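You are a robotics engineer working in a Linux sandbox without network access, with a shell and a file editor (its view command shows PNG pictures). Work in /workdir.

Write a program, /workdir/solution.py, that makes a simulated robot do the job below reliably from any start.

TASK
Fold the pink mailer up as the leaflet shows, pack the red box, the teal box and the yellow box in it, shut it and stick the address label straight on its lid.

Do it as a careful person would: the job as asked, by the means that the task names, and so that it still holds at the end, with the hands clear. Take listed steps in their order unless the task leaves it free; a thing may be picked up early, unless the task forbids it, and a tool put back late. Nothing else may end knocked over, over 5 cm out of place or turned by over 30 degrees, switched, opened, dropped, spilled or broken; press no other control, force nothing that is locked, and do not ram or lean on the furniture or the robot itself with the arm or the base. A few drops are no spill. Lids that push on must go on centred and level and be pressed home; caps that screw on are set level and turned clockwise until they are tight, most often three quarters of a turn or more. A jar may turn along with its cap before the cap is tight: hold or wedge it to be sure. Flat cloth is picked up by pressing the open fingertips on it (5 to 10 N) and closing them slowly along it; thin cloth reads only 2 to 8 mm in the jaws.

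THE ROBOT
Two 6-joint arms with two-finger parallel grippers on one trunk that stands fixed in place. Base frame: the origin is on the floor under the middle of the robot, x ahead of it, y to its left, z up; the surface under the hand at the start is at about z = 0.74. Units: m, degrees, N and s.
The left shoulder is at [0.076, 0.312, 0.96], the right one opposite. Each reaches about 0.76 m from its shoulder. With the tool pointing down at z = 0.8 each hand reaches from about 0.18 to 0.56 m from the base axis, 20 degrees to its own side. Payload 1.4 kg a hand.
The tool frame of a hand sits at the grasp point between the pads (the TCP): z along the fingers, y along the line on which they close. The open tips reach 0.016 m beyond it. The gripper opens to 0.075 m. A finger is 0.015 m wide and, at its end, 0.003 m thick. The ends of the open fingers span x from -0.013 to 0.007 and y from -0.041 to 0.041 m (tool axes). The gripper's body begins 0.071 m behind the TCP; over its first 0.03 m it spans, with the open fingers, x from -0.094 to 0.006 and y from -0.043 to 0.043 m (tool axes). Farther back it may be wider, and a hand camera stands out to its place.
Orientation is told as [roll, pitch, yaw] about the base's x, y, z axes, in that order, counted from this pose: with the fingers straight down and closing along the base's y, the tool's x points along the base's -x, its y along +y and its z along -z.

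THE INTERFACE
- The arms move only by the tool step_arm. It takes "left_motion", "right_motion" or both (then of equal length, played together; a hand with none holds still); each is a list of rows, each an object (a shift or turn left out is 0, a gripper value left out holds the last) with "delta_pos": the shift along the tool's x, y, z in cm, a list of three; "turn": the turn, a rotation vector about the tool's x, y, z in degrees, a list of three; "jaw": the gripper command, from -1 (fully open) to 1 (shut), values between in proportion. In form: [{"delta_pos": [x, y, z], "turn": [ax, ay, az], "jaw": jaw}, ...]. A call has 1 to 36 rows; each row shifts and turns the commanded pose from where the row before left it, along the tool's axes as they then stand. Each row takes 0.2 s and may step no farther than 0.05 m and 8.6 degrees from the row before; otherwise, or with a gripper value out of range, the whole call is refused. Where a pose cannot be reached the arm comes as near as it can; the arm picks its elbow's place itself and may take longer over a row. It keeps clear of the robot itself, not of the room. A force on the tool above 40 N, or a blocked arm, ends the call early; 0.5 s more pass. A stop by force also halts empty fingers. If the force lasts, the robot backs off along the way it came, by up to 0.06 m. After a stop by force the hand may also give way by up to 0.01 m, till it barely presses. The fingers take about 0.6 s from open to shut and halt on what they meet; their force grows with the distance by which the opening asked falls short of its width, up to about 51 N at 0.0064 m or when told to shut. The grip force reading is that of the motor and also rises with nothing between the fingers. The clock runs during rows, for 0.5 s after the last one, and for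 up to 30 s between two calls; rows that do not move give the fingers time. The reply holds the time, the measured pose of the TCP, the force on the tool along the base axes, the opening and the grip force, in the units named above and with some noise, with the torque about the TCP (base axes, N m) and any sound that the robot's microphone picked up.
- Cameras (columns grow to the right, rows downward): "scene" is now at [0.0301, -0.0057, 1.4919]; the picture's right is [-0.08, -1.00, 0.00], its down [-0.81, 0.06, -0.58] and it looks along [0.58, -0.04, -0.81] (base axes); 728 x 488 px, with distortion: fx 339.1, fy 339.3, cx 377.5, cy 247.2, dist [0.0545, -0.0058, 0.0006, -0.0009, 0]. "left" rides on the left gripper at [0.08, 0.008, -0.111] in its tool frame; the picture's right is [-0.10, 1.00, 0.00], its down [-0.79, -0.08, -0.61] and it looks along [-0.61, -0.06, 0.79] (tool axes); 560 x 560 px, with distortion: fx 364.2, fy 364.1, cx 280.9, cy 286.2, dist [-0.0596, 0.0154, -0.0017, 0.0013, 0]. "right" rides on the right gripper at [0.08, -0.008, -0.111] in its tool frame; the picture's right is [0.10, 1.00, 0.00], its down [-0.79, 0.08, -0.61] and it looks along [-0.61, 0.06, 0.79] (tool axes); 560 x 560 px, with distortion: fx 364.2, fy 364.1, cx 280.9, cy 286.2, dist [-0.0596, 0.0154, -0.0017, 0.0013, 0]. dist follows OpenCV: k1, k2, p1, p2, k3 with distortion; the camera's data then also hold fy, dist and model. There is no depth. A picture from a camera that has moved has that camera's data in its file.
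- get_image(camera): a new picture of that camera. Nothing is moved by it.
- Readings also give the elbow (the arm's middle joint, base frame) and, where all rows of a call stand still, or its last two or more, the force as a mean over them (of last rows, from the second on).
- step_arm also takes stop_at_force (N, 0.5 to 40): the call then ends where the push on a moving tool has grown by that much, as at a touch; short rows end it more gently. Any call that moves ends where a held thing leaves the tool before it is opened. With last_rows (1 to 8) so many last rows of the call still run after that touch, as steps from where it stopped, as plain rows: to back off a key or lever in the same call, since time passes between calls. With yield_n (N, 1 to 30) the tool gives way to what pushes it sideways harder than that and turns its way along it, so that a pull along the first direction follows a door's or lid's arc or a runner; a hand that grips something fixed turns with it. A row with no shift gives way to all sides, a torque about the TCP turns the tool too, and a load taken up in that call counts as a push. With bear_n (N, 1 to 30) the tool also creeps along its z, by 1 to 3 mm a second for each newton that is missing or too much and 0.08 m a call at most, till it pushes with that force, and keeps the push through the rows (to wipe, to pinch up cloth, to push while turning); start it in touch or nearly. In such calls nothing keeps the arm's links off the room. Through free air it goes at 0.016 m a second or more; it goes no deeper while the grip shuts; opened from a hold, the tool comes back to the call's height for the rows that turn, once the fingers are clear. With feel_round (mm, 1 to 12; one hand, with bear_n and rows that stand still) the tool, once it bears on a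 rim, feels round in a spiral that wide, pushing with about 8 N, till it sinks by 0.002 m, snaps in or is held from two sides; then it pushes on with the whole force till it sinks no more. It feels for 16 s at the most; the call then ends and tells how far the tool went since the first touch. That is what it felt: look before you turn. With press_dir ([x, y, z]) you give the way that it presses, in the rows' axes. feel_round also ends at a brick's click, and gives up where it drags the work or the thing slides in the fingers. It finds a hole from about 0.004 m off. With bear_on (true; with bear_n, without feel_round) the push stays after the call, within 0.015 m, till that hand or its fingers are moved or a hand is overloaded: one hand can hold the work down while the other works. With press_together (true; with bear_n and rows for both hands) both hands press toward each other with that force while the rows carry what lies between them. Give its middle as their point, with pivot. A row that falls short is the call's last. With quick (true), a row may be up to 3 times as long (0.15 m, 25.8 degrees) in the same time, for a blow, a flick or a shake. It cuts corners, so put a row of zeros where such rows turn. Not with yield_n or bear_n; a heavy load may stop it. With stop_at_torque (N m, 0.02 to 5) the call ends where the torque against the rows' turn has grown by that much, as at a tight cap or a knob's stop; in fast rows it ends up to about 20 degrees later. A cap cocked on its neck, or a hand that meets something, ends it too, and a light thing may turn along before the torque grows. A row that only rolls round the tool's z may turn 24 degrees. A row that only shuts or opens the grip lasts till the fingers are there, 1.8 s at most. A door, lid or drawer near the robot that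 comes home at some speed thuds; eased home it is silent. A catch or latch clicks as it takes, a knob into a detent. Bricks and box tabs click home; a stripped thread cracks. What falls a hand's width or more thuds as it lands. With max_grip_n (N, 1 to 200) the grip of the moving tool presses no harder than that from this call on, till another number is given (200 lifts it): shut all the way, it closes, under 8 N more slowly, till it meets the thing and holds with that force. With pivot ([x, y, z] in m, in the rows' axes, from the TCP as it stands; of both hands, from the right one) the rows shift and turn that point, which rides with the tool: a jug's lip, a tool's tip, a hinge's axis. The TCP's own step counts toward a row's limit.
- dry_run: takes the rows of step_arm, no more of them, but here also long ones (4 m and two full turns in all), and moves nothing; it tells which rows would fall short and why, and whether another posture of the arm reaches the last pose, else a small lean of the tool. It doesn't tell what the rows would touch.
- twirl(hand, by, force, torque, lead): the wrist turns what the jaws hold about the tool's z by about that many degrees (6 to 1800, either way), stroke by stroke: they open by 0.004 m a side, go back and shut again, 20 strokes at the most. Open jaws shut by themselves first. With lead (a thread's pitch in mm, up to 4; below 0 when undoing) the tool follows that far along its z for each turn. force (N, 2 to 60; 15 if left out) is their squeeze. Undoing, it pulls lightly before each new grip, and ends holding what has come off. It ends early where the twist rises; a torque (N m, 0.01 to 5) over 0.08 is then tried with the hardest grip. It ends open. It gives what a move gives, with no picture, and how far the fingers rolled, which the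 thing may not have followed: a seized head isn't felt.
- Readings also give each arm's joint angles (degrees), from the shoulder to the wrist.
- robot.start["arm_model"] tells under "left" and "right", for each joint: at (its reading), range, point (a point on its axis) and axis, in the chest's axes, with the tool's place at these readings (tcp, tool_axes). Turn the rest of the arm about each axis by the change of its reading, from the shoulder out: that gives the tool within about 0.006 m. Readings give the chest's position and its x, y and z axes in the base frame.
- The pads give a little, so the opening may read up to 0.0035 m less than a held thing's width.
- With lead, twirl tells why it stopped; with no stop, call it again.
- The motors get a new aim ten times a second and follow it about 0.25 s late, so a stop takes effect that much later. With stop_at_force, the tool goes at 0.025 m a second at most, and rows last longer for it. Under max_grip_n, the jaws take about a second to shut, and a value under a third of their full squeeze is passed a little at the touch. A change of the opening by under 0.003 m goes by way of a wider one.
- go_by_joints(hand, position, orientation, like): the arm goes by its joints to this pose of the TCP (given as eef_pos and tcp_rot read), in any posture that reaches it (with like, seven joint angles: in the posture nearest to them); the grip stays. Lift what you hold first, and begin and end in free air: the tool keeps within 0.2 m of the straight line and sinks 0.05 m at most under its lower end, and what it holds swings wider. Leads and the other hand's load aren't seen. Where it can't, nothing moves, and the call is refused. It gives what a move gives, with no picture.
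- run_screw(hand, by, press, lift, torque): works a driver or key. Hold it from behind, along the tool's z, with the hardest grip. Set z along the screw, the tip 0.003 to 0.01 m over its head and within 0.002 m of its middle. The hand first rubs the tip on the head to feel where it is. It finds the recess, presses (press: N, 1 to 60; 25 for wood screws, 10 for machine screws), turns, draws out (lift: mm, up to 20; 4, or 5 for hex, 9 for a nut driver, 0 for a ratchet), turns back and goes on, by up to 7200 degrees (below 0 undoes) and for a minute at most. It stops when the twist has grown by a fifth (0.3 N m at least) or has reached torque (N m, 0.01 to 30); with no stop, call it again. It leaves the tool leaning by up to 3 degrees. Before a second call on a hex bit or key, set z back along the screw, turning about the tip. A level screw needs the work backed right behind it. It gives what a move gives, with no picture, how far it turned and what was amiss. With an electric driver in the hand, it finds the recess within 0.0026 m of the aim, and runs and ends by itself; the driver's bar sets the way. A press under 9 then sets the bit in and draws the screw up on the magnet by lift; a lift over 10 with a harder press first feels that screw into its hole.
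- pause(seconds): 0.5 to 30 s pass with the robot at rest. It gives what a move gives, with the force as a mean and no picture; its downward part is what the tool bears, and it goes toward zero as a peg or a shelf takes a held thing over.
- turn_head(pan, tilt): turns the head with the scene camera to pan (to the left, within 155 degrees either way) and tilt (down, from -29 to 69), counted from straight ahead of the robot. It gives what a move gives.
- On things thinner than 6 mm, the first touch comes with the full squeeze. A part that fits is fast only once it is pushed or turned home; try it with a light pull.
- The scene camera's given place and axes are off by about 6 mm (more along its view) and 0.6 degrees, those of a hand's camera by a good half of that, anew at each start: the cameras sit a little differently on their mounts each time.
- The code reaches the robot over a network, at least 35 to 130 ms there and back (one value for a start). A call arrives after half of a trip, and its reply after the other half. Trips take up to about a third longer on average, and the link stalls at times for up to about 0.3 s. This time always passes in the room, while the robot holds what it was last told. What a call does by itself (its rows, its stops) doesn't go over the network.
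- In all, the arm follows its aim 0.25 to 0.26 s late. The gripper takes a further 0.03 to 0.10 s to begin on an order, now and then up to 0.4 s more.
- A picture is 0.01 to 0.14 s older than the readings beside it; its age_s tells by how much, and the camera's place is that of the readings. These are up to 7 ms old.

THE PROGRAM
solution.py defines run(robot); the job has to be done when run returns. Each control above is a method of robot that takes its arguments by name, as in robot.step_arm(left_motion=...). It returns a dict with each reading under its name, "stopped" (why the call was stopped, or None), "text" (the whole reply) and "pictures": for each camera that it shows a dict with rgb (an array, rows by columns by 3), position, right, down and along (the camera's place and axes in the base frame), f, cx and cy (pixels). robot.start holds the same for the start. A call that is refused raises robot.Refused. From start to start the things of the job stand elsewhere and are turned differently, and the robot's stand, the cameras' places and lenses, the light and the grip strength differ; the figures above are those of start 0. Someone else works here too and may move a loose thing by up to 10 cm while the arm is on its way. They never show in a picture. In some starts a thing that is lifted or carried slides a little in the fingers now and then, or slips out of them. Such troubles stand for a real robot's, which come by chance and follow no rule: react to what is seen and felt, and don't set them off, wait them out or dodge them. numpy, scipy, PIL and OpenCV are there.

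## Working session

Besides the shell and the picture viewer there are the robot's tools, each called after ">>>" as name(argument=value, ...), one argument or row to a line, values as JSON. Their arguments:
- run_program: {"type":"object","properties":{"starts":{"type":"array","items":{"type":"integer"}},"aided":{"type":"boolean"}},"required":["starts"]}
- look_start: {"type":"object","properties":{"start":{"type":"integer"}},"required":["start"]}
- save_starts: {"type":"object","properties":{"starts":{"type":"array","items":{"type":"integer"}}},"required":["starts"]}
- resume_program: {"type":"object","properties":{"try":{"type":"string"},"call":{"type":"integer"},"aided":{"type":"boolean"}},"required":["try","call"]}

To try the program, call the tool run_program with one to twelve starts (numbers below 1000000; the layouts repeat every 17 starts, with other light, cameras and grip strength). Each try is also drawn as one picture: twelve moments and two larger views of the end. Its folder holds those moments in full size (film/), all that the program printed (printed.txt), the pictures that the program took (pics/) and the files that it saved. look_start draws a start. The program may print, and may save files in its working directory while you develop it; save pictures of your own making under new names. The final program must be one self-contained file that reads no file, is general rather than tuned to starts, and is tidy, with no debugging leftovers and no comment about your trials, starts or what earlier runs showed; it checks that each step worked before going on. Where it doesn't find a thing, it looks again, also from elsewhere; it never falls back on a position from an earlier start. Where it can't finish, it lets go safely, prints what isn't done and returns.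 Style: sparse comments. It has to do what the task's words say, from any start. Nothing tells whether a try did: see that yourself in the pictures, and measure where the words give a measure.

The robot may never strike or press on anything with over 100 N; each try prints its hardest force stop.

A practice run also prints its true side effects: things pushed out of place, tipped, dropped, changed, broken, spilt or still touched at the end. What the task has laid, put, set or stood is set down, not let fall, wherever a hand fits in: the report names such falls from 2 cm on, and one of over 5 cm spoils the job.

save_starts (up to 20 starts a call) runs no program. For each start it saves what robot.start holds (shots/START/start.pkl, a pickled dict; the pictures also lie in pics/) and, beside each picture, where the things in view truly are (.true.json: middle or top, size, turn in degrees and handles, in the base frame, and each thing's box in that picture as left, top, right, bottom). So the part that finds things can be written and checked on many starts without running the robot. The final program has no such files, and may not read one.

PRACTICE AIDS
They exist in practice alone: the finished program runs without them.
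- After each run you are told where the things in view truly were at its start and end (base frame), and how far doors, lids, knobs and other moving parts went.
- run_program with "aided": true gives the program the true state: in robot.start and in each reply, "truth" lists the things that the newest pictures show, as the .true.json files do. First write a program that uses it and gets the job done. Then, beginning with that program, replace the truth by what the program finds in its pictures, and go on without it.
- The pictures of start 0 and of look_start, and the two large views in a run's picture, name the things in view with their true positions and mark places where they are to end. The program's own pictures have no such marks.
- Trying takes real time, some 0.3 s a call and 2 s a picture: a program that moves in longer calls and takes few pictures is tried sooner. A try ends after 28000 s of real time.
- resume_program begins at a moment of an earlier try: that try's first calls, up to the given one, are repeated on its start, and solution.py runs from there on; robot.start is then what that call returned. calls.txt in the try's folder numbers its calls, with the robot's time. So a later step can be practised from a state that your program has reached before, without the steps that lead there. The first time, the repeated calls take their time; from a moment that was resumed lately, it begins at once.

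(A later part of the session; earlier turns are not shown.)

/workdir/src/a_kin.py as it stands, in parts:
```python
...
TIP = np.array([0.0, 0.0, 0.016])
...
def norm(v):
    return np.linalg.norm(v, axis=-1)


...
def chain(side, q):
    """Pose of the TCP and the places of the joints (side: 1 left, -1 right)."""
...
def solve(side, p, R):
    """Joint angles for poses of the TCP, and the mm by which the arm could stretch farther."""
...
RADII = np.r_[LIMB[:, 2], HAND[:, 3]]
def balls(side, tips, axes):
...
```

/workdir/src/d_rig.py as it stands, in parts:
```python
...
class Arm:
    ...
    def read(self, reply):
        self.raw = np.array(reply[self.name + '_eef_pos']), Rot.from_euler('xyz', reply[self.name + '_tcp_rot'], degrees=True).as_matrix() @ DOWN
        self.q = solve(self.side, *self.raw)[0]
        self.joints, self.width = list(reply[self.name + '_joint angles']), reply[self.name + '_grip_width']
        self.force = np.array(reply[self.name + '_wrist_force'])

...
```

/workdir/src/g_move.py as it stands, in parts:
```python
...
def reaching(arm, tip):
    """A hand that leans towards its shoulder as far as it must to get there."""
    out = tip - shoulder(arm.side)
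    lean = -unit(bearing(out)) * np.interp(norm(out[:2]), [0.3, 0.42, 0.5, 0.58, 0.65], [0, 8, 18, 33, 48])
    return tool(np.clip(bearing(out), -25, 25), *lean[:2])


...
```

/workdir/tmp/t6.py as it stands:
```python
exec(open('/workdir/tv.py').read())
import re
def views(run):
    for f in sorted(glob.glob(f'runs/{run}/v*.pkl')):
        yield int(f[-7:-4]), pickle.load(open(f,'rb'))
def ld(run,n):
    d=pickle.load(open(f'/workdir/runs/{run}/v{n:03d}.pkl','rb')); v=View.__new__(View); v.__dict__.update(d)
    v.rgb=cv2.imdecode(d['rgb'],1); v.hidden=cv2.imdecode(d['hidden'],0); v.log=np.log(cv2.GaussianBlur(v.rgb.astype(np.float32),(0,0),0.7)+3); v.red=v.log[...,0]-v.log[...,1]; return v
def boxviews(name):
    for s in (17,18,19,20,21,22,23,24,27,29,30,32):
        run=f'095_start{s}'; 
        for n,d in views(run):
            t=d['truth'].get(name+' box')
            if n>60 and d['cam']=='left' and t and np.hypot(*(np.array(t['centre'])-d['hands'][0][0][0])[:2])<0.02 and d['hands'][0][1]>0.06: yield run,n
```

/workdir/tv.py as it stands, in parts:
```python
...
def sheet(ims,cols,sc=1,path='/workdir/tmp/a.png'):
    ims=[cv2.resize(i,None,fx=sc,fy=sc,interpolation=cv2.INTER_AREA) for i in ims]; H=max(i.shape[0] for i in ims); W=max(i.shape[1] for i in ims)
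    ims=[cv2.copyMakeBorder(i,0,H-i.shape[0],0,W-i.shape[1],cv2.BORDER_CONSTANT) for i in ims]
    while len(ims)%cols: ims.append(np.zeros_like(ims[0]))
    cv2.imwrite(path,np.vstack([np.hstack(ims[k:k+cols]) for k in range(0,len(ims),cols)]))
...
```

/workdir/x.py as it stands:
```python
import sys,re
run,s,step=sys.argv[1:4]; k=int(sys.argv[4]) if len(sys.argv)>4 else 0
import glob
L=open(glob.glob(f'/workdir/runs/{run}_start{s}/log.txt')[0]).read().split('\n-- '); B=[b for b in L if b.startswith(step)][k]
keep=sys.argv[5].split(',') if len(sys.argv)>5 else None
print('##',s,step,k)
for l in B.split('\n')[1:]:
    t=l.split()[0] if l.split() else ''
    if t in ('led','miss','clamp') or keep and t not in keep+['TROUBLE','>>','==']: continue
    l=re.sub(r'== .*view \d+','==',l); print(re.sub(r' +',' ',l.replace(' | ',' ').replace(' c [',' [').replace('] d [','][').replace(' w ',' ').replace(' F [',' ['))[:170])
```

```bash
cd /workdir && cat src/i_side.py; for k in 0 1 2 3; do python3 x.py 098 40 'fold the left ears' $k | cut -c1-150; done
```

```text
def pushing(points, force):
    """Adds a push along the way to each of the points."""
    way = np.gradient([p[:3] for p in points], axis=0)
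    return [(*p, None, None)[:5] + (tuple(force * d / norm(d)),) for p, d in zip(points, way)]


def swung(point, Q, about):
    x, y, z, hand, *rest = point
    return (*(Q @ ([x, y, z] - about) + about), Q @ axes_of(hand), *rest)


def rolled(point, roll, tilt=0):
    """A point when the mailer is rolled onto the far edge of its base; one on the front wall, when that also leans out."""
    return swung(swung(point, turn(Y, -tilt), -56 * X), turn(X, roll), -91 * Y)


def inner_finger(y, z, lean, opening, roll=0, tilt=0):
    """A step in rolling a side wall: the working hand's point, and how the holding hand then holds the mailer."""
    hand = 0, -18, lean
    return rolled((*([-20, y, z] + tool(*hand) @ Y * opening * 500), hand, opening), roll), (roll, tilt)


RAISED = 20, 14
UPRIGHT = (27, 89, 32, (0, -40, 10))
BACK_EAR = [(108, 148, 70, (0, 0, 44)), (95, 122, 14), (67, 125, 18, (0, -12, 44)), (46, 122, 22, (0, -22, 44)), (31, 109, 22, (15, -28, 42)),
            (25, 88, 18, (30, -30, 40)), (29, 69, 12, (45, -30, 40)), (39, 57, 7, (60, -30, 30)), (49, 55, 7, (65, -30, 28))]
FRONT_EAR = [(-116, 112, 85, (0, 0, 20)), (-114, 112, 34), (-78, 122, 34), (-52, 122, 34, (0, -10, 20)), (-29, 110, 32),
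             (-20, 93, 32, (0, -15, 20)), (-21, 74, 32), (-34, 58, 32, (5, -10, 10)), (-46, 55, 32, (0, -5, 10))]
ABOVE = inner_finger(70, 125, 22, 0)[0]
FROM_BELOW = [inner_finger(y, z, 40, 0, *RAISED) for y, z in ((245, 20), (240, -28), (205, -28), (202, 3), (190, 32))]
BY_OUTER = [inner_finger(y, z, 40, 0, *RAISED) for y, z in ((200, 20), (190, -28), (138, -28), (138, 0), (127, 33), (108, 48), (94, 50), (125, 50), (170, 45))]
ROLL_IN = [inner_finger(*step) for step in (
    (157, 68, 42, 0, *RAISED), (125, 80, 44, 0.03, 13, 14), (90, 84, 42, 0.05, 6, 10), (56, 82, 40, 0.048),
    (50, 64, 25, 0.046), (54, 47, 14, 0.039), (63, 32, 6, 0.029), (72, 18, 0, 0.022))]
AGAIN = [inner_finger(y, z, 40, 0.048) for y, z in ((170, 100), (150, 70), (115, 70), (85, 76))]
LOCKED = (90, 90, 90)


def side_job(rig, side, points, held=(0, 0)):
    frames = [Frame(rig, arm, flip=side) for arm in rig.arms]
    hands = [(heading, 0, lean) for heading in (90, -90) for lean in (-28, -18, -5, 8)]
    return [[Way(m, points) for m in frames],
            [way for m in frames for way in grasps(m, hands, PLACES_ON_FRONT, lambda point: [rolled(point, *held)])]]


def ears_job(rig, side):
    return side_job(rig, side, BACK_EAR + FRONT_EAR)


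def wall_job(rig, side):
    return side_job(rig, side, [point for point, _ in FROM_BELOW + ROLL_IN] + [UPRIGHT], RAISED)


def straighten(m):
    """Pulls the back wall upright by its ear."""
    state = m.rig.mailer
    low = spot(state, SIDES[m.flip] + 'back ear', 88, 118 * m.flip) * [1, m.flip, 1]
    hand = (0, 50 - state['back'], 10)
    m.reach((*low - tool(*hand) @ Z * 65, hand, 0.04))
    check(m)
    m.go(low, speed=0.08, free=True)
    clamp(m, low)
    m.go((*UPRIGHT, None, (0, 0, -1)), (*UPRIGHT[:3], (0, -50, 10), None, (-0.5, 0, -2)), speed=0.04, spin=15, tag='upright')
    m.go((*UPRIGHT[:3], None, 0.04, FREE), UPRIGHT[:3], UPRIGHT, UPRIGHT[:3] - tool(*UPRIGHT[3]) @ Z * 70, tag='off')
    m.rig.mailer['back'] = 87


def sweep(m, points, hold):
    m.go(points[1], speed=0.08, free=True)
    *along, last = pushing(points[2:], 1)
    m.go(*along, speed=0.08)
    push = 2 * np.array(last[5])
    m.rig.move({m.arm: m.path([(*last[:5], tuple(push))]), hold.arm: hold.frame.path([(*hold.points[1], None, tuple(-push))])}, speed=0.06, wait=1, tag='ear')
    m.rig.move({m.arm: m.path([(*points[-2], None, FREE)]), hold.arm: hold.frame.path([(*hold.points[1], None, FREE)])}, speed=0.08)


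def ears(rig, side, least=80):
    back, front = names = [SIDES[side] + end + ' ear' for end in ('back', 'front')]
    work, hold = arrange(rig, ears_job(rig, side), wall_job(rig, side))
    m = work.frame
    take(hold)
    rig.expect(*[{**dict(zip(names, shape)), 'back': rig.mailer['back'] - 8} for shape in product((86, -15), repeat=2)])
    if rig.mailer[back] < least:
        m.reach((*BACK_EAR[0], SHUT))
        check(m)
        sweep(m, BACK_EAR, hold)
        m.go(*[(x, y, 9, hand) for x, y, _, hand in BACK_EAR[-3:3:-1]], (28, 122, 12), (15, 150, 85), speed=0.08, tag='back')
        rig.mailer[back] = 86
    if rig.mailer[front] < least - 4:
        m.reach((*FRONT_EAR[0], SHUT))
        check(m)
        sweep(m, FRONT_EAR, hold)
        m.go(*FRONT_EAR[-3:-5:-1], (-28, 118, 34), (-28, 125, 100), speed=0.08, tag='back')
    let_go(hold)
    overlook(rig)
    return min(rig.mailer[back], rig.mailer[front] + 4) >= 80 - 5 * rig.tries


def squeeze(m):
    """Squeezes the double wall and drags its inner side down, so that the tabs go into their slots."""
    for z in (14, 32):
        for opening in (0.013, 0.008, SHUT):
            m.go((-20, 88, z, None, opening, FREE), wait=2, tag='sq')
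        if m.arm.width < 0.009:
            break
        m.go((-20, 86, z, None, 0.02), (-20, 86, z), (-20, 86, 34), wait=2)
    m.go((-20, 88, z), wait=1, max_grip_n=14)
    for force in (6, 14):
        if m.rig.clicks < 2:
            m.go((-20, 88, 6, None, None, (0, 0, -force)), speed=0.04, tag='sq')
    m.go((-20, 88, m.tip()[2], None, None, FREE))
    m.go((-20, 86, m.tip()[2], None, 0.018), wait=2, max_grip_n=200)


def roll_wall(rig, side, names):
    work, hold = arrange(rig, wall_job(rig, side))
    m, held = work.frame, hold.points[1]
    outer, top, inner = map(rig.mailer.get, names)
    steps = AGAIN + ROLL_IN[3:] if outer > 30 else (BY_OUTER if top + inner > 50 else FROM_BELOW) + ROLL_IN
    points = [point for point, _ in steps]
    take(hold)
    if outer < 30 and (rig.mailer['back'] < 85 or side < 0):
        straighten(m)
    m.reach(ABOVE)
    check(m)
    rig.clicks = 0
    rig.expect(*[dict(zip(names, shape), back=84) for shape in (LOCKED, (52, 42, 42), (5, 0, 0), (5, 85, 15))])
    m.go((*points[0][:2], 170, *points[0][3:]), free=True)
    hold.frame.go(rolled(held, *steps[0][1]), speed=0.05, spin=20, tag='rolled')
    m.go(*points[:2], free=True)
    for point, (_, pose) in zip(pushing(points[2:], 0.5), steps[2:]):
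        rig.move({m.arm: m.path([point]), hold.arm: hold.frame.path([rolled(held, *pose)])}, speed=0.08, tag='side')
        if m.tip()[2] > point[2] + 23:
            m.go((*m.tip(), None, 0.05, FREE), (*points[-4][:2], 125), speed=0.08)
            hold.frame.go(held, speed=0.05)
            break
    else:
        squeeze(m)
        m.go(*points[-2:-5:-1], (*points[-4][:2], 125), speed=0.08, tag='off')
    let_go(hold)
    overlook(rig)


def seat(rig, side):
    """Presses on the top of a double wall, the fingertips across it, till both its tabs have clicked."""
    options = [Way(Frame(rig, arm, flip=side), [(0, 88, 85, (heading, -8, 0), SHUT), (0, 88, 63)]) for arm in rig.arms for heading in (-90, 90)]
    way, = arrange(rig, [options])
    m = way.frame
    m.reach(way.points[0])
    check(m)
    for u, most in ((0, 18), (24, 24), (-24, 24), (0, 28)):
        if rig.clicks < 2:
            m.go((u, 88, 70), speed=0.05, free=True)
            for force in (3, *range(most - 12, most + 1, 6)):
                if rig.clicks < 2 and m.tip()[2] > 48:
                    m.go((u, 88, 63, None, None, (0, 0, -force)), speed=0.04, tag='top')
            m.go((u, 88, 70, None, None, FREE))
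    m.go((-10, 88, 100))


def side_wall(rig, side):
    names = [SIDES[side] + part for part in ('outer', 'top', 'inner')]
    if rig.tries and rig.mailer[names[0]] < 30:
        ears(rig, side, 87)
    if rig.mailer[names[0]] < 75:
        roll_wall(rig, side, names)
    if rig.mailer[names[0]] > 75 and rig.clicks < 2:
        rig.mailer.update(zip(names, LOCKED))
        rig.expect(dict(zip(names, LOCKED)), dict(zip(names, (52, 42, 42))))
        seat(rig, side)
        overlook(rig)
    note('   clicks', rig.clicks)
    if rig.mailer[names[0]] > 75 and (rig.clicks >= 2 or rig.tries):
        rig.fix({**dict.fromkeys(names + [SIDES[side] + end + ' ear' for end in ('back', 'front')], 90), 'front': 87})
        return True
## 40 fold the left ears 0
goal [380 -169 0] -99 10.7 28
carry right 1 (-58, -45, 32, (90, 0, 0)) 25
 peek 54 r [0.4 0.7 0] e [0 0 -0.7 -0.2 0.1 0] 96 0.86 M431,-148,-38
 look 55 s [-5 2.7 0.2] LBE-33 LFE-0 RBE-33 RFE1 B83 F1 F68 LID-18 456 0.99 M381,-169,1 
 ways 0 12 9.91
 peek 56 r [0 0.4 0.3] e [0 0 -0.3 0.1 -0.2 0] 84 0.92 M381,-169,1
 peek 57 l [-7.3 4.4 0.3] e [0.3 -0.2 4.6 0 -0.1 0] 113 0.78 M379,-169,1/1
ear l [41 60 2][3 -3 4] 0 [-1 2 0] M380,-170,0 BW32 LBE110
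back l [7 155 80][3 -1 4] 0 [1 -1 0] M380,-169,1 LBE54
 peek 58 l [-3.4 -1.6 0.3] e [0.1 0.1 -0.5 -0.3 0.1 0] 165 0.68 M380,-169,1
ear l [-50 53 32][0 2 -1] 0 [1 4 1] M377,-167,3 BW47 LBE54 LFE172
back l [-32 123 100][3 -1 1] 0 [0 -1 0] M376,-168,3 LBE54
 look 59 s [-4.8 1.5 1.7] LBE53 LFE86 RBE-4 RFE1 B46 F-0 F69 LID-17 424 0.98 M376,-168,2 FW75 RBE-4
== M376,-168,2 FW75 RBE-4 
## 40 fold the left ears 1
 ways 0 13 9.1
 peek 60 r [0.4 -1.1 0.1] e [0 0 1.4 0 -0.1 0] 72 0.97 M376,-168,2
 peek 61 l [2.4 -0.8 -0.1] e [-0.1 0 -0.1 0.3 -0.1 0] 165 0.89 M377,-168,2/1
ear l [52 54 7][5 0 3] 0 [-2 1 1] M378,-169,1/1 BW11 LBE109
back l [18 149 85][3 0 4] 0 [1 0 -2] M375,-168,3 LBE55 LFE78
 look 62 s [6.8 -1.1 0.5] LBE49 LFE86 RBE-4 RFE1 B8 F2 F69 LID-15 380 0.88 M376,-168,3/9 FW75 RBE-3
== M376,-168,3/9 FW75 RBE-3 
## 40 fold the left ears 2
 ways 0 12 9.1
 peek 63 r [-3.3 -2.5 0.3] e [0.1 0.1 0.3 0 -0.1 0] 195 0.94 M376,-168,3/9
 peek 64 l [-4.3 3.7 0] e [0.2 -0.1 -3.3 0.5 0 0] 113 0.66 M378,-168,3/11
ear l [45 59 10][12 -1 10] 0 [-1 0 0] M368,-166,4/11 BW22 FW80 LBE42
back l [11 154 88][3 -2 3] 0 [2 0 0] M371,-167,4/11 FW80 LBE45
 look 65 s [-3.1 1.1 0.7] LBE37 LFE86 RBE-3 RFE1 B7 F3 F69 LID-14 366 0.86 M372,-167,4/11 FW75
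== M372,-167,4/11 FW75 
## 40 fold the left ears 3
goal [372 -169 0] 8.82 9.74 36
carry right 1 (-58, -45, 32, (90, 0, 0)) 25
 peek 66 r [-3.5 8.9 0.3] e [0.1 -0.4 0.9 0 -0.2 0] 206 0.92 M372,-167,4/11
 look 67 s [4.6 -12 0.5] LBE37 LFE86 RBE-10 RFE1 B6 F4 F69 LID-15 343 0.8 M371,-181,1/14 
 ways 0 13 9.99
 peek 68 r [-5.2 -3 0] e [0.2 0.1 0.1 0 -0.2 0] 180 0.91 M371,-181,1/14
 peek 69 l [-23 13.1 0.1] e [0.9 -0.5 6.6 -0.1 0.1 0] 115 0.75 M373,-181,1/15
 look 70 s [2.5 1 0] LBE37 LFE86 RBE-10 RFE1 B6 F4 F69 LID-15 231 0.8 M373,-181,1/15 
ear l [49 55 7][12 -3 12] 0 [0 1 0] M364,-179,1/14 BW26 FW77 LBE39 LID-17
back l [15 150 85][3 0 6] 0 [1 -2 -2] M366,-179,1/14 FW77 LBE45
 look 71 s [-7.2 2.6 0.2] LBE37 LFE86 RBE-10 RFE3 B5 F4 F69 LID-14 336 0.8 M366,-179,1/14 FW75
== M366,-179,1/14 FW75 
```

```bash
cd /workdir && python3 - <<'E'
import re,glob
for f in sorted(glob.glob('runs/098*/log.txt')):
    for b in open(f).read().split('\n-- '):
        if not re.match('fold the (left|right) ears',b): continue
        S='L' if 'left' in b.split('\n')[0] else 'R'
        o=[]
        for l in b.split('\n')[1:]:
            g=lambda k,z='90':(re.findall(' '+k+r'(-?\d+)',l.split('|')[-1]) or [z])[0]
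            if l.startswith('ear'):
                c,d=re.findall(r'\[(.*?)\]',l)[:2]
                o.append(f"{'B' if not c.startswith('-') else 'F'}[{c}][{d}] BW{g('BW')} E{g(S+('BE' if not c.startswith('-') else 'FE'))}")
            if l.startswith('   look'): last=' '.join(re.findall(r'\b(?:'+S+r'[BF]E|B)-?\d+',l.split('|')[0])); 
            if l.startswith('=='): o.append(f"-> BW{g('BW')} BE{g(S+'BE')} FE{g(S+'FE')} est {last}")
        print(f[9:16],b.split('\n')[0][9:],' | '.join(o))
E
grep -h "== fold the back wall:" runs/098*/log.txt | sed 's/.*view [0-9]*//'
```

```text
start25 left ears in  B[49 57 7][7 -1 3] BW80 E-41 | F[-48 55 31][1 1 0] BW84 E172 | -> BW90 BE90 FE90 est LBE-42 LFE86 B83
start25 left ears in 1 B[51 55 4][5 1 1] BW83 E172 | -> BW90 BE90 FE90 est LBE84 LFE86 B82
start25 right ears in  B[50 -60 12][8 -1 5] BW61 E172 | F[-49 -55 31][3 -1 0] BW72 E172 | -> BW90 BE90 FE90 est RBE93 RFE86 B71
start26 left ears in  B[46 56 7][2 -1 0] BW81 E172 | F[-50 52 32][1 1 -1] BW83 E172 | -> BW90 BE90 FE90 est LBE88 LFE86 B82
start26 right ears in  B[46 -55 8][3 1 1] BW71 E172 | F[-49 -56 32][3 -2 0] BW68 E172 | -> BW90 BE90 FE93 est RBE92 RFE86 B68
start28 left ears in  B[49 55 7][28 15 9] BW83 E64 | F[-54 53 31][7 -2 5] BW92 E172 | -> BW90 BE90 FE90 est LBE29 LFE86 B87
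start28 left ears in 1 B[48 63 11][11 -5 13] BW69 E172 | -> BW90 BE90 FE90 est LBE94 LFE86 B78
start28 right ears in  B[55 -61 11][5 0 4] BW64 E172 | F[-43 -56 33][1 -3 -1] BW72 E172 | -> BW90 BE90 FE90 est RBE91 RFE86 B69
start31 left ears in  B[46 54 8][1 -1 2] BW82 E172 | F[-50 54 32][0 2 1] BW83 E172 | -> BW90 BE90 FE90 est LBE79 LFE86 B82
start31 left ears in 1 B[47 53 8][4 1 2] BW83 E172 | -> BW90 BE90 FE80 est LBE82 LFE86 B82
start31 right ears in  B[42 -60 8][5 2 3] BW58 E172 | F[-54 -58 32][3 -1 0] BW65 E172 | -> BW90 BE90 FE93 est RBE90 RFE86 B66
start33 left ears in  B[51 57 9][1 -2 1] BW81 E172 | F[-49 56 30][1 1 1] BW82 E172 | -> BW90 BE90 FE90 est LBE89 LFE86 B81
start33 right ears in  B[45 -56 10][4 0 2] BW57 E172 | F[-55 -54 32][2 -2 -1] BW65 E172 | -> BW90 BE90 FE93 est RBE92 RFE86 B65
start36 left ears in  B[48 57 9][0 1 1] BW81 E172 | F[-49 54 32][2 4 0] BW82 E172 | -> BW90 BE90 FE90 est LBE93 LFE86 B82
start36 right ears in  B[44 -56 8][6 0 5] BW61 E172 | F[-52 -56 34][3 -3 0] BW68 E172 | -> BW90 BE90 FE90 est RBE90 RFE86 B68
start37 left ears in  B[51 53 8][4 -2 3] BW80 E-37 | F[-50 56 31][2 -1 1] BW84 E172 | -> BW90 BE90 FE90 est LBE-39 LFE-0 B83
start37 left ears in 1 B[52 52 8][25 17 3] BW127 E90 | F[-59 54 32][6 -1 2] BW90 E172 | -> BW90 BE90 FE90 est LBE-5 LFE-1 B89
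start37 left ears in 2 B[52 53 9][23 13 4] BW86 E62 | F[-58 50 31][7 -1 2] BW90 E172 | -> BW90 BE90 FE90 est LBE26 LFE86 B88
start37 left ears in 3 B[55 53 8][3 -1 2] BW82 E172 | -> BW90 BE90 FE90 est LBE75 LFE86 B81
start37 right ears in  B[42 -56 9][4 0 1] BW66 E172 | F[-54 -52 32][3 -2 0] BW67 E172 | -> BW90 BE90 FE93 est RBE92 RFE86 B67
start40 left ears in  B[41 60 2][3 -3 4] BW32 E110 | F[-50 53 32][0 2 -1] BW47 E172 | -> BW90 BE90 FE90 est LBE53 LFE86 B46
start40 left ears in 1 B[52 54 7][5 0 3] BW11 E109 | -> BW90 BE90 FE90 est LBE49 LFE86 B8
start40 left ears in 2 B[45 59 10][12 -1 10] BW22 E42 | -> BW90 BE90 FE90 est LBE37 LFE86 B7
start40 left ears in 3 B[49 55 7][12 -3 12] BW26 E39 | -> BW90 BE90 FE90 est LBE37 LFE86 B5
start40 left ears in 4 B[31 64 9][11 0 11] BW27 E44 | -> BW90 BE90 FE90 est LBE42 LFE86 B5
start41 left ears in  B[46 56 7][3 0 2] BW83 E-37 | F[-54 55 33][1 2 0] BW84 E172 | -> BW90 BE90 FE90 est LBE-36 LFE-1 B82
start41 left ears in 1 B[46 55 7][3 1 3] BW83 E172 | F[-50 54 32][0 0 0] BW83 E172 | -> BW90 BE90 FE90 est LBE74 LFE86 B82
start41 left ears in 2 B[47 54 8][3 0 4] BW84 E172 | -> BW90 BE90 FE90 est LBE78 LFE86 B82
start41 right ears in  B[43 -57 9][2 2 0] BW82 E-39 | F[-56 -57 32][4 -1 1] BW84 E172 | -> BW90 BE-38 FE93 est RBE-38 RFE-3 B82
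start41 right ears in 1 B[43 -57 10][2 0 0] BW76 E172 | F[-55 -52 32][3 0 0] BW77 E172 | -> BW90 BE90 FE98 est RBE92 RFE86 B75
start44 left ears in  B[47 59 9][0 0 0] BW84 E172 | F[-48 57 32][1 0 1] BW84 E172 | -> BW90 BE90 FE90 est LBE89 LFE86 B87
start44 right ears in  B[49 -60 7][4 -1 3] BW64 E172 | F[-48 -56 30][-1 -2 0] BW74 E172 | -> BW74 BE90 FE90 est RBE97 RFE86 B76
start46 left ears in  B[49 53 8][4 1 2] BW81 E172 | F[-46 56 31][-2 1 0] BW80 E172 | -> BW90 BE90 FE90 est LBE77 LFE86 B80
start46 left ears in 1 B[49 55 7][4 0 3] BW81 E172 | -> BW90 BE90 FE90 est LBE81 LFE86 B80
start46 right ears in  B[42 -56 10][4 -2 2] BW57 E172 | F[-59 -54 32][5 -2 -1] BW63 E172 | -> BW90 BE90 FE94 est RBE91 RFE86 B64
start47 left ears in  B[54 55 12][24 18 6] BW117 E-8 | F[-62 54 32][6 1 0] BW94 E172 | -> BW90 BE90 FE90 est LBE-6 LFE-1 B90
start47 left ears in 1 B[48 57 8][2 0 3] BW84 E172 | F[-47 55 31][1 0 0] BW84 E90 | -> BW90 BE90 FE90 est LBE91 LFE86 B81
start47 right ears in  B[46 -57 9][5 -1 5] BW66 E172 | F[-49 -56 33][2 -3 0] BW67 E172 | -> BW90 BE90 FE90 est RBE90 RFE86 B66
 M383,-1,-75 FW49 LID-11 
 M414,-31,-69 FW50 RBE-42 
 M380,106,-79 FW46 LID-6 TF3 
 M431,-78,-79 FW50 LID-17 RBE-39 TF2 
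 M400,-46,-69 FW51 RBE-38 
 M430,61,-70 FW50 LID-12 
 M445,-112,-78 LID-18 RBE-39 
 M428,-54,-85 FW50 LID-16 RBE-35 TF2 
 M394,-59,-73 FW49 LID-19 RBE-42 
 M421,-57,67 LBE-42 LID-4 TF2 
 M410,-104,-79 LID-20 RBE-37 
 M410,-3,-78 FW49 
```

```bash
cd /workdir && python3 x.py 098 26 'fold the back' 0 swing,bear,gone,over,back,look | tail -16| cut -c1-170; python3 x.py 098 26 'crease the front' 0 | cut -c1-170; grep -n -A12 "^-- fold the left ears in $" runs/098_start40/log.txt | grep miss; cat > tmp/u1.py <<'E'
exec(open('/workdir/tmp/t6.py').read())
ims=[]
for run,ns in (('098_start40',(55,57,58,59)),):
    for n in ns:
        v=ld(run,n); im=v.rgb[:,:,::-1].copy()
        if v.cam=='scene': im=cv2.resize(im[150:400,300:550],(560,560),interpolation=cv2.INTER_CUBIC)
        ims.append(im)
sheet(ims,4,0.7)
E
python3 tmp/u1.py
```

```text
swing r [28 -54 43][7 0 0] 0 [5 1 2] M415,-36,-68 BW115 FW50 LID-17 TF-2
swing r [19 -54 36][4 -1 0] 0 [4 -1 5] M415,-36,-68 BW130 FW50 LID-38 TF-3
bear r [19 -54 34][1 -1 -3] 0 [3 0 7] M415,-36,-68 BW137 FW50 LID-48 RLW-3 TF-3
gone l [-154 -59 110][2 2 1] 0 [2 1 0] M414,-33,-68 BW139 FW50 LID-20
over r [7 -54 18][5 -1 6] 0 [3 -1 11] M414,-33,-68 BW146 FW50 LBE-7 LID-20 RBE-7
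over r [5 -54 13][5 -1 7] 0 [3 0 17] M414,-32,-68 BW150 FW50 LBE-14 LID-20 RBE-14
over r [5 -54 13][4 -1 6] 0 [3 0 20] M414,-32,-68 BW152 FW50 LBE-22 LID-20 RBE-22
over r [5 -54 13][3 -1 2] 0 [3 0 22] M414,-32,-68 BW156 FW50 LBE-30 LID-20 RBE-30
over r [5 -54 13][2 -1 0] 0 [2 1 24] M414,-32,-68 BW159 FW50 LBE-40 LID-20 RBE-40
over r [5 -54 13][1 -1 -3] 0 [1 0 23] M414,-32,-68 BW164 FW50 LBE-59 LID-20 RBE-59
over r [5 -54 13][1 -1 -6] 0 [2 1 24] M414,-32,-68 BW168 FW50 LBE-79 LID-19 RBE-79
over r [5 -54 13][1 -3 -8] 0 [2 1 28] M414,-32,-68 BW168 FW50 LBE-82 LID-19 RBE-82
over r [5 -54 13][1 -3 -8] 0 [2 0 27] M414,-32,-68 BW168 FW50 LBE-82 LID-19 RBE-82
back r [174 -53 141][0 1 -1] 0 [0 1 -1] M414,-31,-69 BW95 FW50 LID-19 RBE-42
 look 47 s [-1.8 5.7 -0.4] LBE-15 LFE4 RBE-42 RFE2 B94 F-1 F47 LID-18 291 0.99 M414,-31,-69 FW50 RBE-42
== M414,-31,-69 FW50 RBE-42 
## 26 crease the front 0
goal [365 -240 -40] -40.46 12.85 20
carry right 1 (-58, -45, 32, (90, 0, 0)) 25
 peek 48 r [0.9 0.4 -0.2] e [0 0 0.1 -0.1 0 0] 95 0.96 M414,-31,-69
 look 49 s [9.2 -6.2 1.9] LBE-41 LFE5 RBE-41 RFE7 B88 F-1 F45 LID-21 256 0.89 M375,-249,-38 
 ways 9 2 10.63
 peek 50 r [0.6 0.3 -0.5] e [0 0 0.9 0 -0.2 0] 80 0.9 M375,-249,-38
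press r [20 -70 -1][-4 2 3] 0 [-1 -1 22] M378,-247,-38 BW86 FW50 LID-19 RBE-41
 peek 51 l [2.6 -0.6 0] e [-0.1 0 0.2 -0.3 -0.1 0] 97 0.93 M378,-247,-38
swing l [-87 59 35][7 0 3] 0 [-2 1 0] M378,-247,-38 BW86 FW63 RBE-41
swing l [-65 59 44][-2 0 -3] 0 [-3 0 1] M378,-247,-38 BW86 FW76 RBE-41
swing l [-52 59 46][-2 0 -3] 0 [-3 0 0] M378,-247,-38 BW86 FW93 RBE-41
swing l [-39 59 43][-2 0 -2] 0 [-5 0 1] M378,-247,-38 BW86 FW110 RBE-41
swing l [-26 59 37][-2 0 -2] 0 [-4 0 1] M378,-247,-38 BW86 FW129 RBE-41
swing l [-15 59 25][-4 0 3] 0 [-5 1 3] M379,-247,-39 BW86 FW141 LFE-6 RBE-41 RFE-6
swing l [-13 59 21][-4 0 2] 0 [-7 2 6] M379,-247,-39 BW86 FW146 LFE-14 RBE-41 RFE-14
back l [-104 59 90][5 1 1] 0 [1 1 0] M379,-247,-39 BW86 FW75 LFE-2 LID-19 RBE-41 RFE-2
 look 52 s [3.7 2.1 -0.5] LBE-41 LFE-3 RBE-41 RFE-2 B88 F-1 F75 LID-21 344 0.97 M379,-247,-39 LID-19 RBE-41 RFE-2
== M379,-247,-39 LID-19 RBE-41 RFE-2 
```

View /workdir/tmp/a.png

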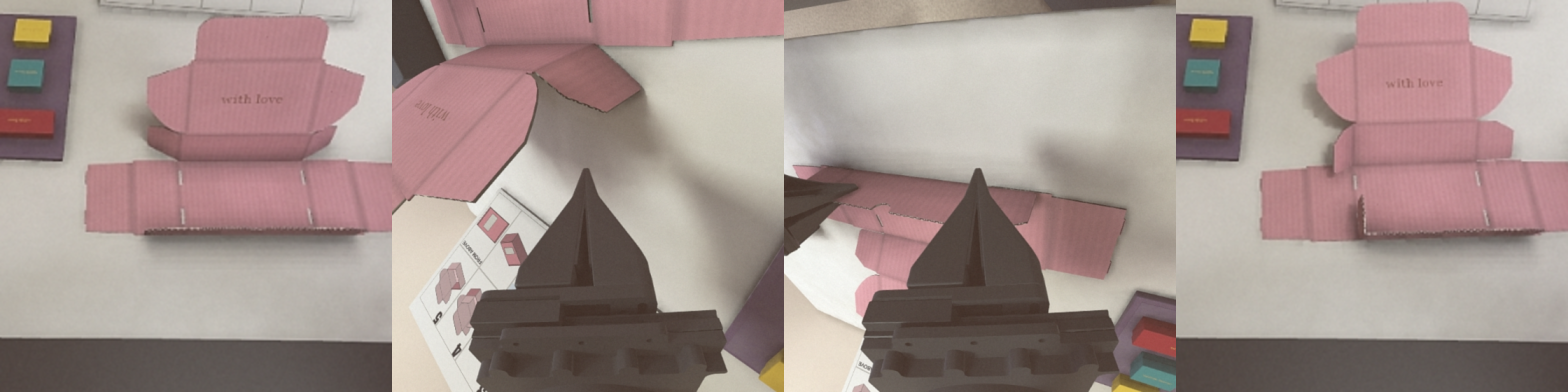

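```bash
cd /workdir && sed -n 9,100p runs/098_start44/log.txt | grep -v "^led\|^swing\|^squeeze\|^   miss" | cut -c1-210 | head -64; python3 x.py 098 47 'raise the front' 0 | cut -c1-150; python3 x.py 098 47 'raise the front' 1 | cut -c1-230;  python3 x.py 098 26 'pack the red' 0 | cut -c1-150
```

```text
   look 27 s [0.1 0 0] 283 0.97 | M449,56,38 
== calibrate the right arm: call 53 t 67.7 view 27 M449,56,38  
-- draw the mailer clear 
   look 28 s [0 -0.1 0] 281 0.97 | M449,56,38 
   overlap 64
   free [527.1 264.1 740] [432 408 750] [364.8 141.6 740] 10
   >> ["right hand out of reach, approached as far as the arm can: row 5 (row 5: the arm would meet the robot's body; short by 0.02 m and 2.0 degrees)"]
TROUBLE a pose was out of reach M438,48,38 
   ** moved red box [-2 -4 0]
   ** moved purple gift board [-1 -4 0]
   >> ["right hand out of reach, approached as far as the arm can: row 4 (row 4: the arm would meet the robot's body; short by 0.014 m and 0.0 degrees)"]
   ** moved red box [-45 -47 0]
   ** moved teal box [-35 -29 0]
   ** moved yellow box [-23 -5 0]
   ** moved purple gift board [-34 -25 0]
   >> ['right hand out of reach, approached as far as the arm can: row 18 (row 18: joint 4 at its end (1 is at the shoulder); short by 0.018 m and 2.0 degrees)']
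   look 29 s [-48.6 -57.6 4.1] 279 0.94 | M400,-2,42 
== draw the mailer clear (not yet): call 65 t 88.9 view 29 M400,-2,42  
-- draw the mailer clear 1
   look 30 s [0 -0.1 0] 279 0.94 | M400,-2,42 
   overlap 113
   free [470.3 221.7 740] [456 316 750] [352.5 31.1 740] 10
drawn    r c [-83 44 0] d [-5 0 -1] w 0 F [5 1 6] | M393,-11,43 
== draw the mailer clear (not yet): call 71 t 99.3 view 30 M393,-11,43  
-- draw the mailer clear 2
   look 31 s [16.5 28.3 0.3] 270 0.92 | M393,-11,43 
   overlap 103
   free [466.3 217.6 740] [452 312 750] [422.7 10.5 740] 10
drawn    r c [-24 -35 0] d [-6 -3 -1] w 0 F [4 2 5] | M393,-14,43 
== draw the mailer clear (not yet): call 78 t 112.5 view 31 M393,-14,43  
-- draw the mailer clear 3
   look 32 s [8.7 41.8 0.1] 268 0.91 | M393,-14,43 
   overlap 114
   free [460.8 219.9 740] [448 308 750] [422.1 8.3 740] 10
drawn    r c [-23 -36 0] d [-4 -2 -1] w 0 F [4 1 6] | M392,-15,43 
== draw the mailer clear (not yet): call 85 t 125.8 view 32 M392,-15,43  
-- draw the mailer clear 4
   look 33 s [7.8 42.7 0.1] 267 0.91 | M392,-15,43 
   overlap 102
== draw the mailer clear: call 87 t 129.2 view 33 M392,-15,43  
-- raise the front wall 
   ways 6 16 12.47
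   ways 4 0 14.33
   peek 34 l [-1.8 -0.1 0] e [0.1 0 0.1 0.1 -0.1 0] 58 0.84 | M392,-15,43
rolled   l c [-52 46 0] d [7 0 -7] w 47 F [1 0 23] | M391,-16,43 FW11
   peek 35 l [-3.3 0 0.2] e [0.1 0 0.5 0.1 0 0] F13 58 0.82 | M391,-16,43
   pinch 0.7 7.8 -14.5 FW11
   look 36 s [-1.2 -0.8 0.1] F9 266 0.9 | M391,-16,43 
== raise the front wall (not yet): call 99 t 153.1 view 36 M391,-16,43  
-- raise the front wall 1
   ways 6 16 12.47
   ways 4 0 13.55
   peek 37 l [-2 0.1 0] e [0.1 0 -0.3 0.1 0 0] 50 0.74 | M391,-16,43
   ** moved red box [-4 -3 -1]
   >> ['stopped in row 9 (left hand): the force on the tool passed its limit at 40 N (the readings are from after the stop); the commanded pose is now the measured one']
   peek 38 l [-4.4 -0.2 0.1] e [0.2 0 0.3 0 0 0] F20 48 0.71 | M389,-17,43
   pinch 0.7 -20 -20 FW18
   look 39 s [-2.3 -1.3 0.1] F17 267 0.91 | M389,-17,43 
   ways 6 16 12.47
   peek 40 l [-1.1 -3.2 0] e [0 0.1 1.1 0.2 -0.1 0] 104 0.96 | M389,-17,43
press    l c [29 53 -1] d [-1 4 3] w 0 F [0 1 22] | M389,-17,43 FW18
   peek 41 r [-1.5 -1.2 0] e [0.1 0 3.1 0.1 -0.2 0] 84 0.87 | M389,-17,43
back     r c [-108 -58 87] d [2 -3 2] w 0 F [2 -1 0] | M389,-17,43 FW52
   look 42 s [0 0 0] LFE-2 RFE2 F52 267 0.91 | M389,-17,43 
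## 47 raise the front 0
goal [365 -220 40] 0.3 17.29 4
drag [195 50 0] [25 -175 0] 25
 look 29 s [-0.2 0.1 0.1] 203 0.86 M332,-240,37 
dragged l [221 57 0][-1 1 3] 0 [-2 -1 6] M348,-229,38 
 look 30 s [-4.2 8.7 -1.7] 281 0.95 M348,-229,38 
 ways 14 16 11.75
 ways 2 0 15.21
 peek 31 r [0.4 -1.9 -0.2] e [0 0.1 0.9 0 -0.1 0] 74 0.97 M348,-229,38
squeeze r [-86 -47 -2][-1 1 -1] 67.6 [-1 0 29] M347,-230,38 
rolled r [-53 -47 -1][2 0 -4] 54.2 [-2 1 23] M348,-229,38 FW12
 peek 32 r [0.1 -1.9 -0.4] e [0 0.1 0.5 0.1 0 0] F13 73 0.97 M348,-229,38
 pinch 0.7 6.1 -7.3 FW12
 look 33 s [-0.4 -1.1 -0.2] F9 279 0.94 M348,-229,38 FW12
== M348,-229,38 FW12 
## 47 raise the front 1
 ways 14 16 9.8
 ways 2 0 15.33
 peek 34 r [0.9 -1.3 -0.3] e [0 0.1 0.6 0.2 -0.1 0] 75 0.97 M348,-229,38
squeeze r [-85 -46 -2][-1 1 -1] 66 [-3 -1 27] M346,-231,38 FW12
rolled r [-53 -46 -1][0 0 -3] 56.8 [-2 2 24] M347,-231,38 FW57
 peek 35 r [-2.6 -2.4 -0.9] e [0.1 0.1 0.9 0.1 0 0] F25 74 0.96 M344,-231,37
 pinch 0.7 4.5 -4.7 FW25
 look 36 s [-3.4 -1.4 -0.7] F23 276 0.94 M344,-231,37 FW25
goal [380 -180 40] 7 17.29 16
drag [25 122 0] [-25 -175 0] 25
 look 37 s [-0.1 0.1 -0.1] F23 133 0.74 M344,-231,37 
 >> ["left hand out of reach, approached as far as the arm can: row 3 (row 3: the arm would meet the robot's body; short by 0.015 m and 2.0 degrees)"]
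TROUBLE a pose was out of reach M344,-231,37 
 >> ["left hand out of reach, approached as far as the arm can: row 4 (row 4: the arm would meet the robot's body; short by 0.012 m and 0.0 degrees)"]
 >> ["left hand out of reach, approached as far as the arm can: row 1 (row 1: the arm would meet the robot's body; short by 0.041 m and 2.0 degrees)"]
 >> ["left hand out of reach, approached as far as the arm can: row 1 (row 1: the arm would meet the robot's body; short by 0.042 m and 2.0 degrees)"]
 >> ["left hand out of reach, approached as far as the arm can: row 1 (row 1: the arm would meet the robot's body; short by 0.042 m and 2.0 degrees)"]
== M345,-231,37 FW25 
## 26 pack the red 0
goal [410 -100 -10] -33.09 16.6 127.88
carry right 1 (-58, -45, 32, (90, 0, 0)) 25
 peek 85 r [1.2 1.3 -0.6] e [0 -0.1 0.9 -0.1 -0.3 0] 112 0.73 M435,-130,-19
 look 86 s [-2.3 -2.6 -1.1] B87 F-0 LID-19 414 0.93 M409,-105,-11 
 ways 5 0 15.19
box red [289.4 188.2 -19.2] 10 -12.54 40 (90, 0, 0, 0)
TROUBLE the red box lies where it cannot be gripped M409,-105,-11 
 look 88 s [0 0 0] B87 F-0 LID-19 415 0.92 M409,-105,-11 
== M409,-105,-11 t[26 -44 12]-178/0 y[29 24 11]-180/0 r[-174 264 19]-99/0 a[53 -363 75]-21/0
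```

```bash
cd /workdir && cat > tmp/u1.py <<'E'
exec(open('/workdir/tmp/t6.py').read())
ims=[]
for run,ns in (('098_start44',(27,29,30)),('098_start26',(90,)),('098_start47',(29,33))):
    for n in ns:
        v=ld(run,n); im=v.rgb[:,:,::-1].copy(); print(run,n,v.cam)
        ims.append(im[60:420,120:640] if v.cam=='scene' else cv2.resize(im,(360,360)))
sheet(ims,3,1)
E
python3 tmp/u1.py
```

```text
098_start44 27 scene
098_start44 29 scene
098_start44 30 scene
098_start26 90 scene
098_start47 29 scene
098_start47 33 scene
```

View /workdir/tmp/a.png

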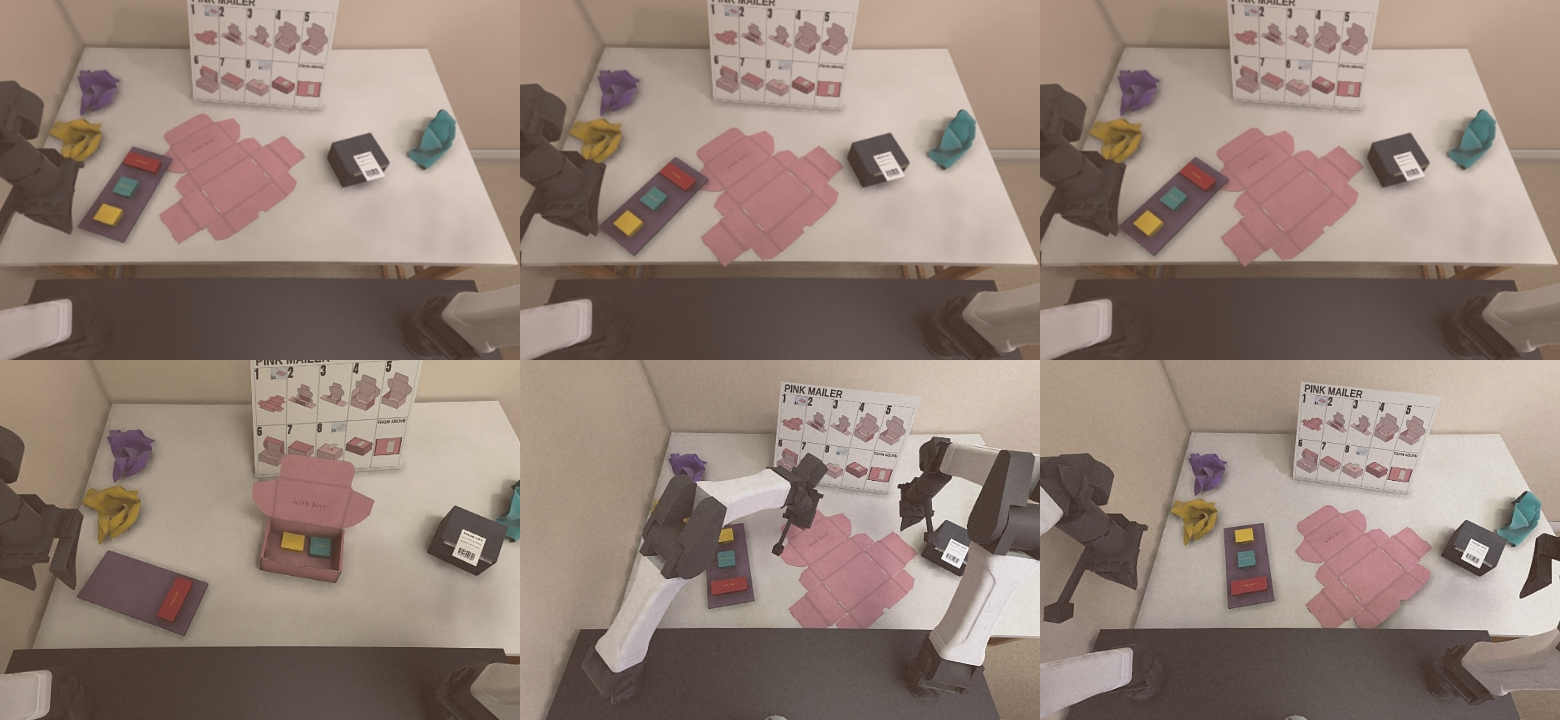

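```bash
cd /workdir && cat > tmp/u2.py <<'E'
exec(open('/workdir/tmp/t6.py').read())
np.set_printoptions(precision=0)
class A_: pass
def show(side,p,R=None):
    a=A_(); a.side=side
    R=reaching(a,p) if R is None else R
    C=balls(side,p[None],R[None])[0]
    x,y,z=C.T
    g=norm(np.maximum(np.stack([x - 0.165, abs(y) - 0.462, z - 0.862], -1), 0))-RADII
    k=np.argsort(g)[:2]; print(side,p*1000,'q',solve(side,p-R@TIP,R)[0],[(int(i),C[i]*1000,round(g[i]*1000)) for i in k], 'elbow',chain(side,solve(side,p-R@TIP,R)[0])[2][1]*1000)
v=ld('098_start47',37); print(v.state['x'],v.state['y'],v.state['a'])
(p,R),w=v.hands[0]; show(1,p,R)
for dz in (.04,.068): show(1,p-dz*Z,R)
print(v.hands[1][0][0])
a=A_(); a.side=-1
p0=np.array([.3648,.1416,.74]); R=reaching(a,p0); d=(p0-[.5271,.2641,.74]); d/=norm(d)
for s in (0,.06,.1): show(-1,p0+s*d,R)
E
python3 tmp/u2.py; cat runs/075*/printed.txt | head -60 | cut -c1-200
```

```text
0.3521317882856745 -0.22469119455421344 37.239977976839924
1 [ 297. -112.  818.] q [57. 44. 77. 44. 89. 32.] [(8, array([199., -45., 930.]), 58), (9, array([252., -68., 947.]), 110)] elbow [ 171.  129. 1150.]
1 [ 297. -112.  778.] q [57. 47. 81. 37. 89. 32.] [(8, array([199., -45., 890.]), 26), (9, array([252., -68., 907.]), 86)] elbow [ 177.  120. 1139.]
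1 [ 297. -112.  750.] q [57. 50. 82. 32. 89. 32.] [(8, array([199., -45., 862.]), 16), (9, array([252., -68., 879.]), 77)] elbow [ 182.  113. 1128.]
[ 0. -0.  1.]
-1 [365. 142. 740.] q [53. 57. 75. 24. 89. 28.] [(8, array([255.,  62., 831.]), 72), (9, array([306.,  82., 856.]), 129)] elbow [ 205. -109. 1105.]
-1 [317. 105. 740.] q [55. 46. 97. 13. 90. 30.] [(8, array([207.,  26., 831.]), 24), (9, array([258.,  46., 856.]), 81)] elbow [ 180. -129. 1145.]
-1 [285.  81. 740.] q [ 57.  39. 109.   7.  91.  32.] [(8, array([175.,   2., 831.]), -8), (9, array([226.,  22., 856.]), 49)] elbow [ 163. -143. 1164.]
300 left hand would fall short: row 23, 24, 25, 26, 27, 28, 29, 30, 31, 32, 33, 34, 35, 36 (row 23: the arm would meet the other arm; short by 0.008 m and 0.0 degrees; another posture of the arm reach
```

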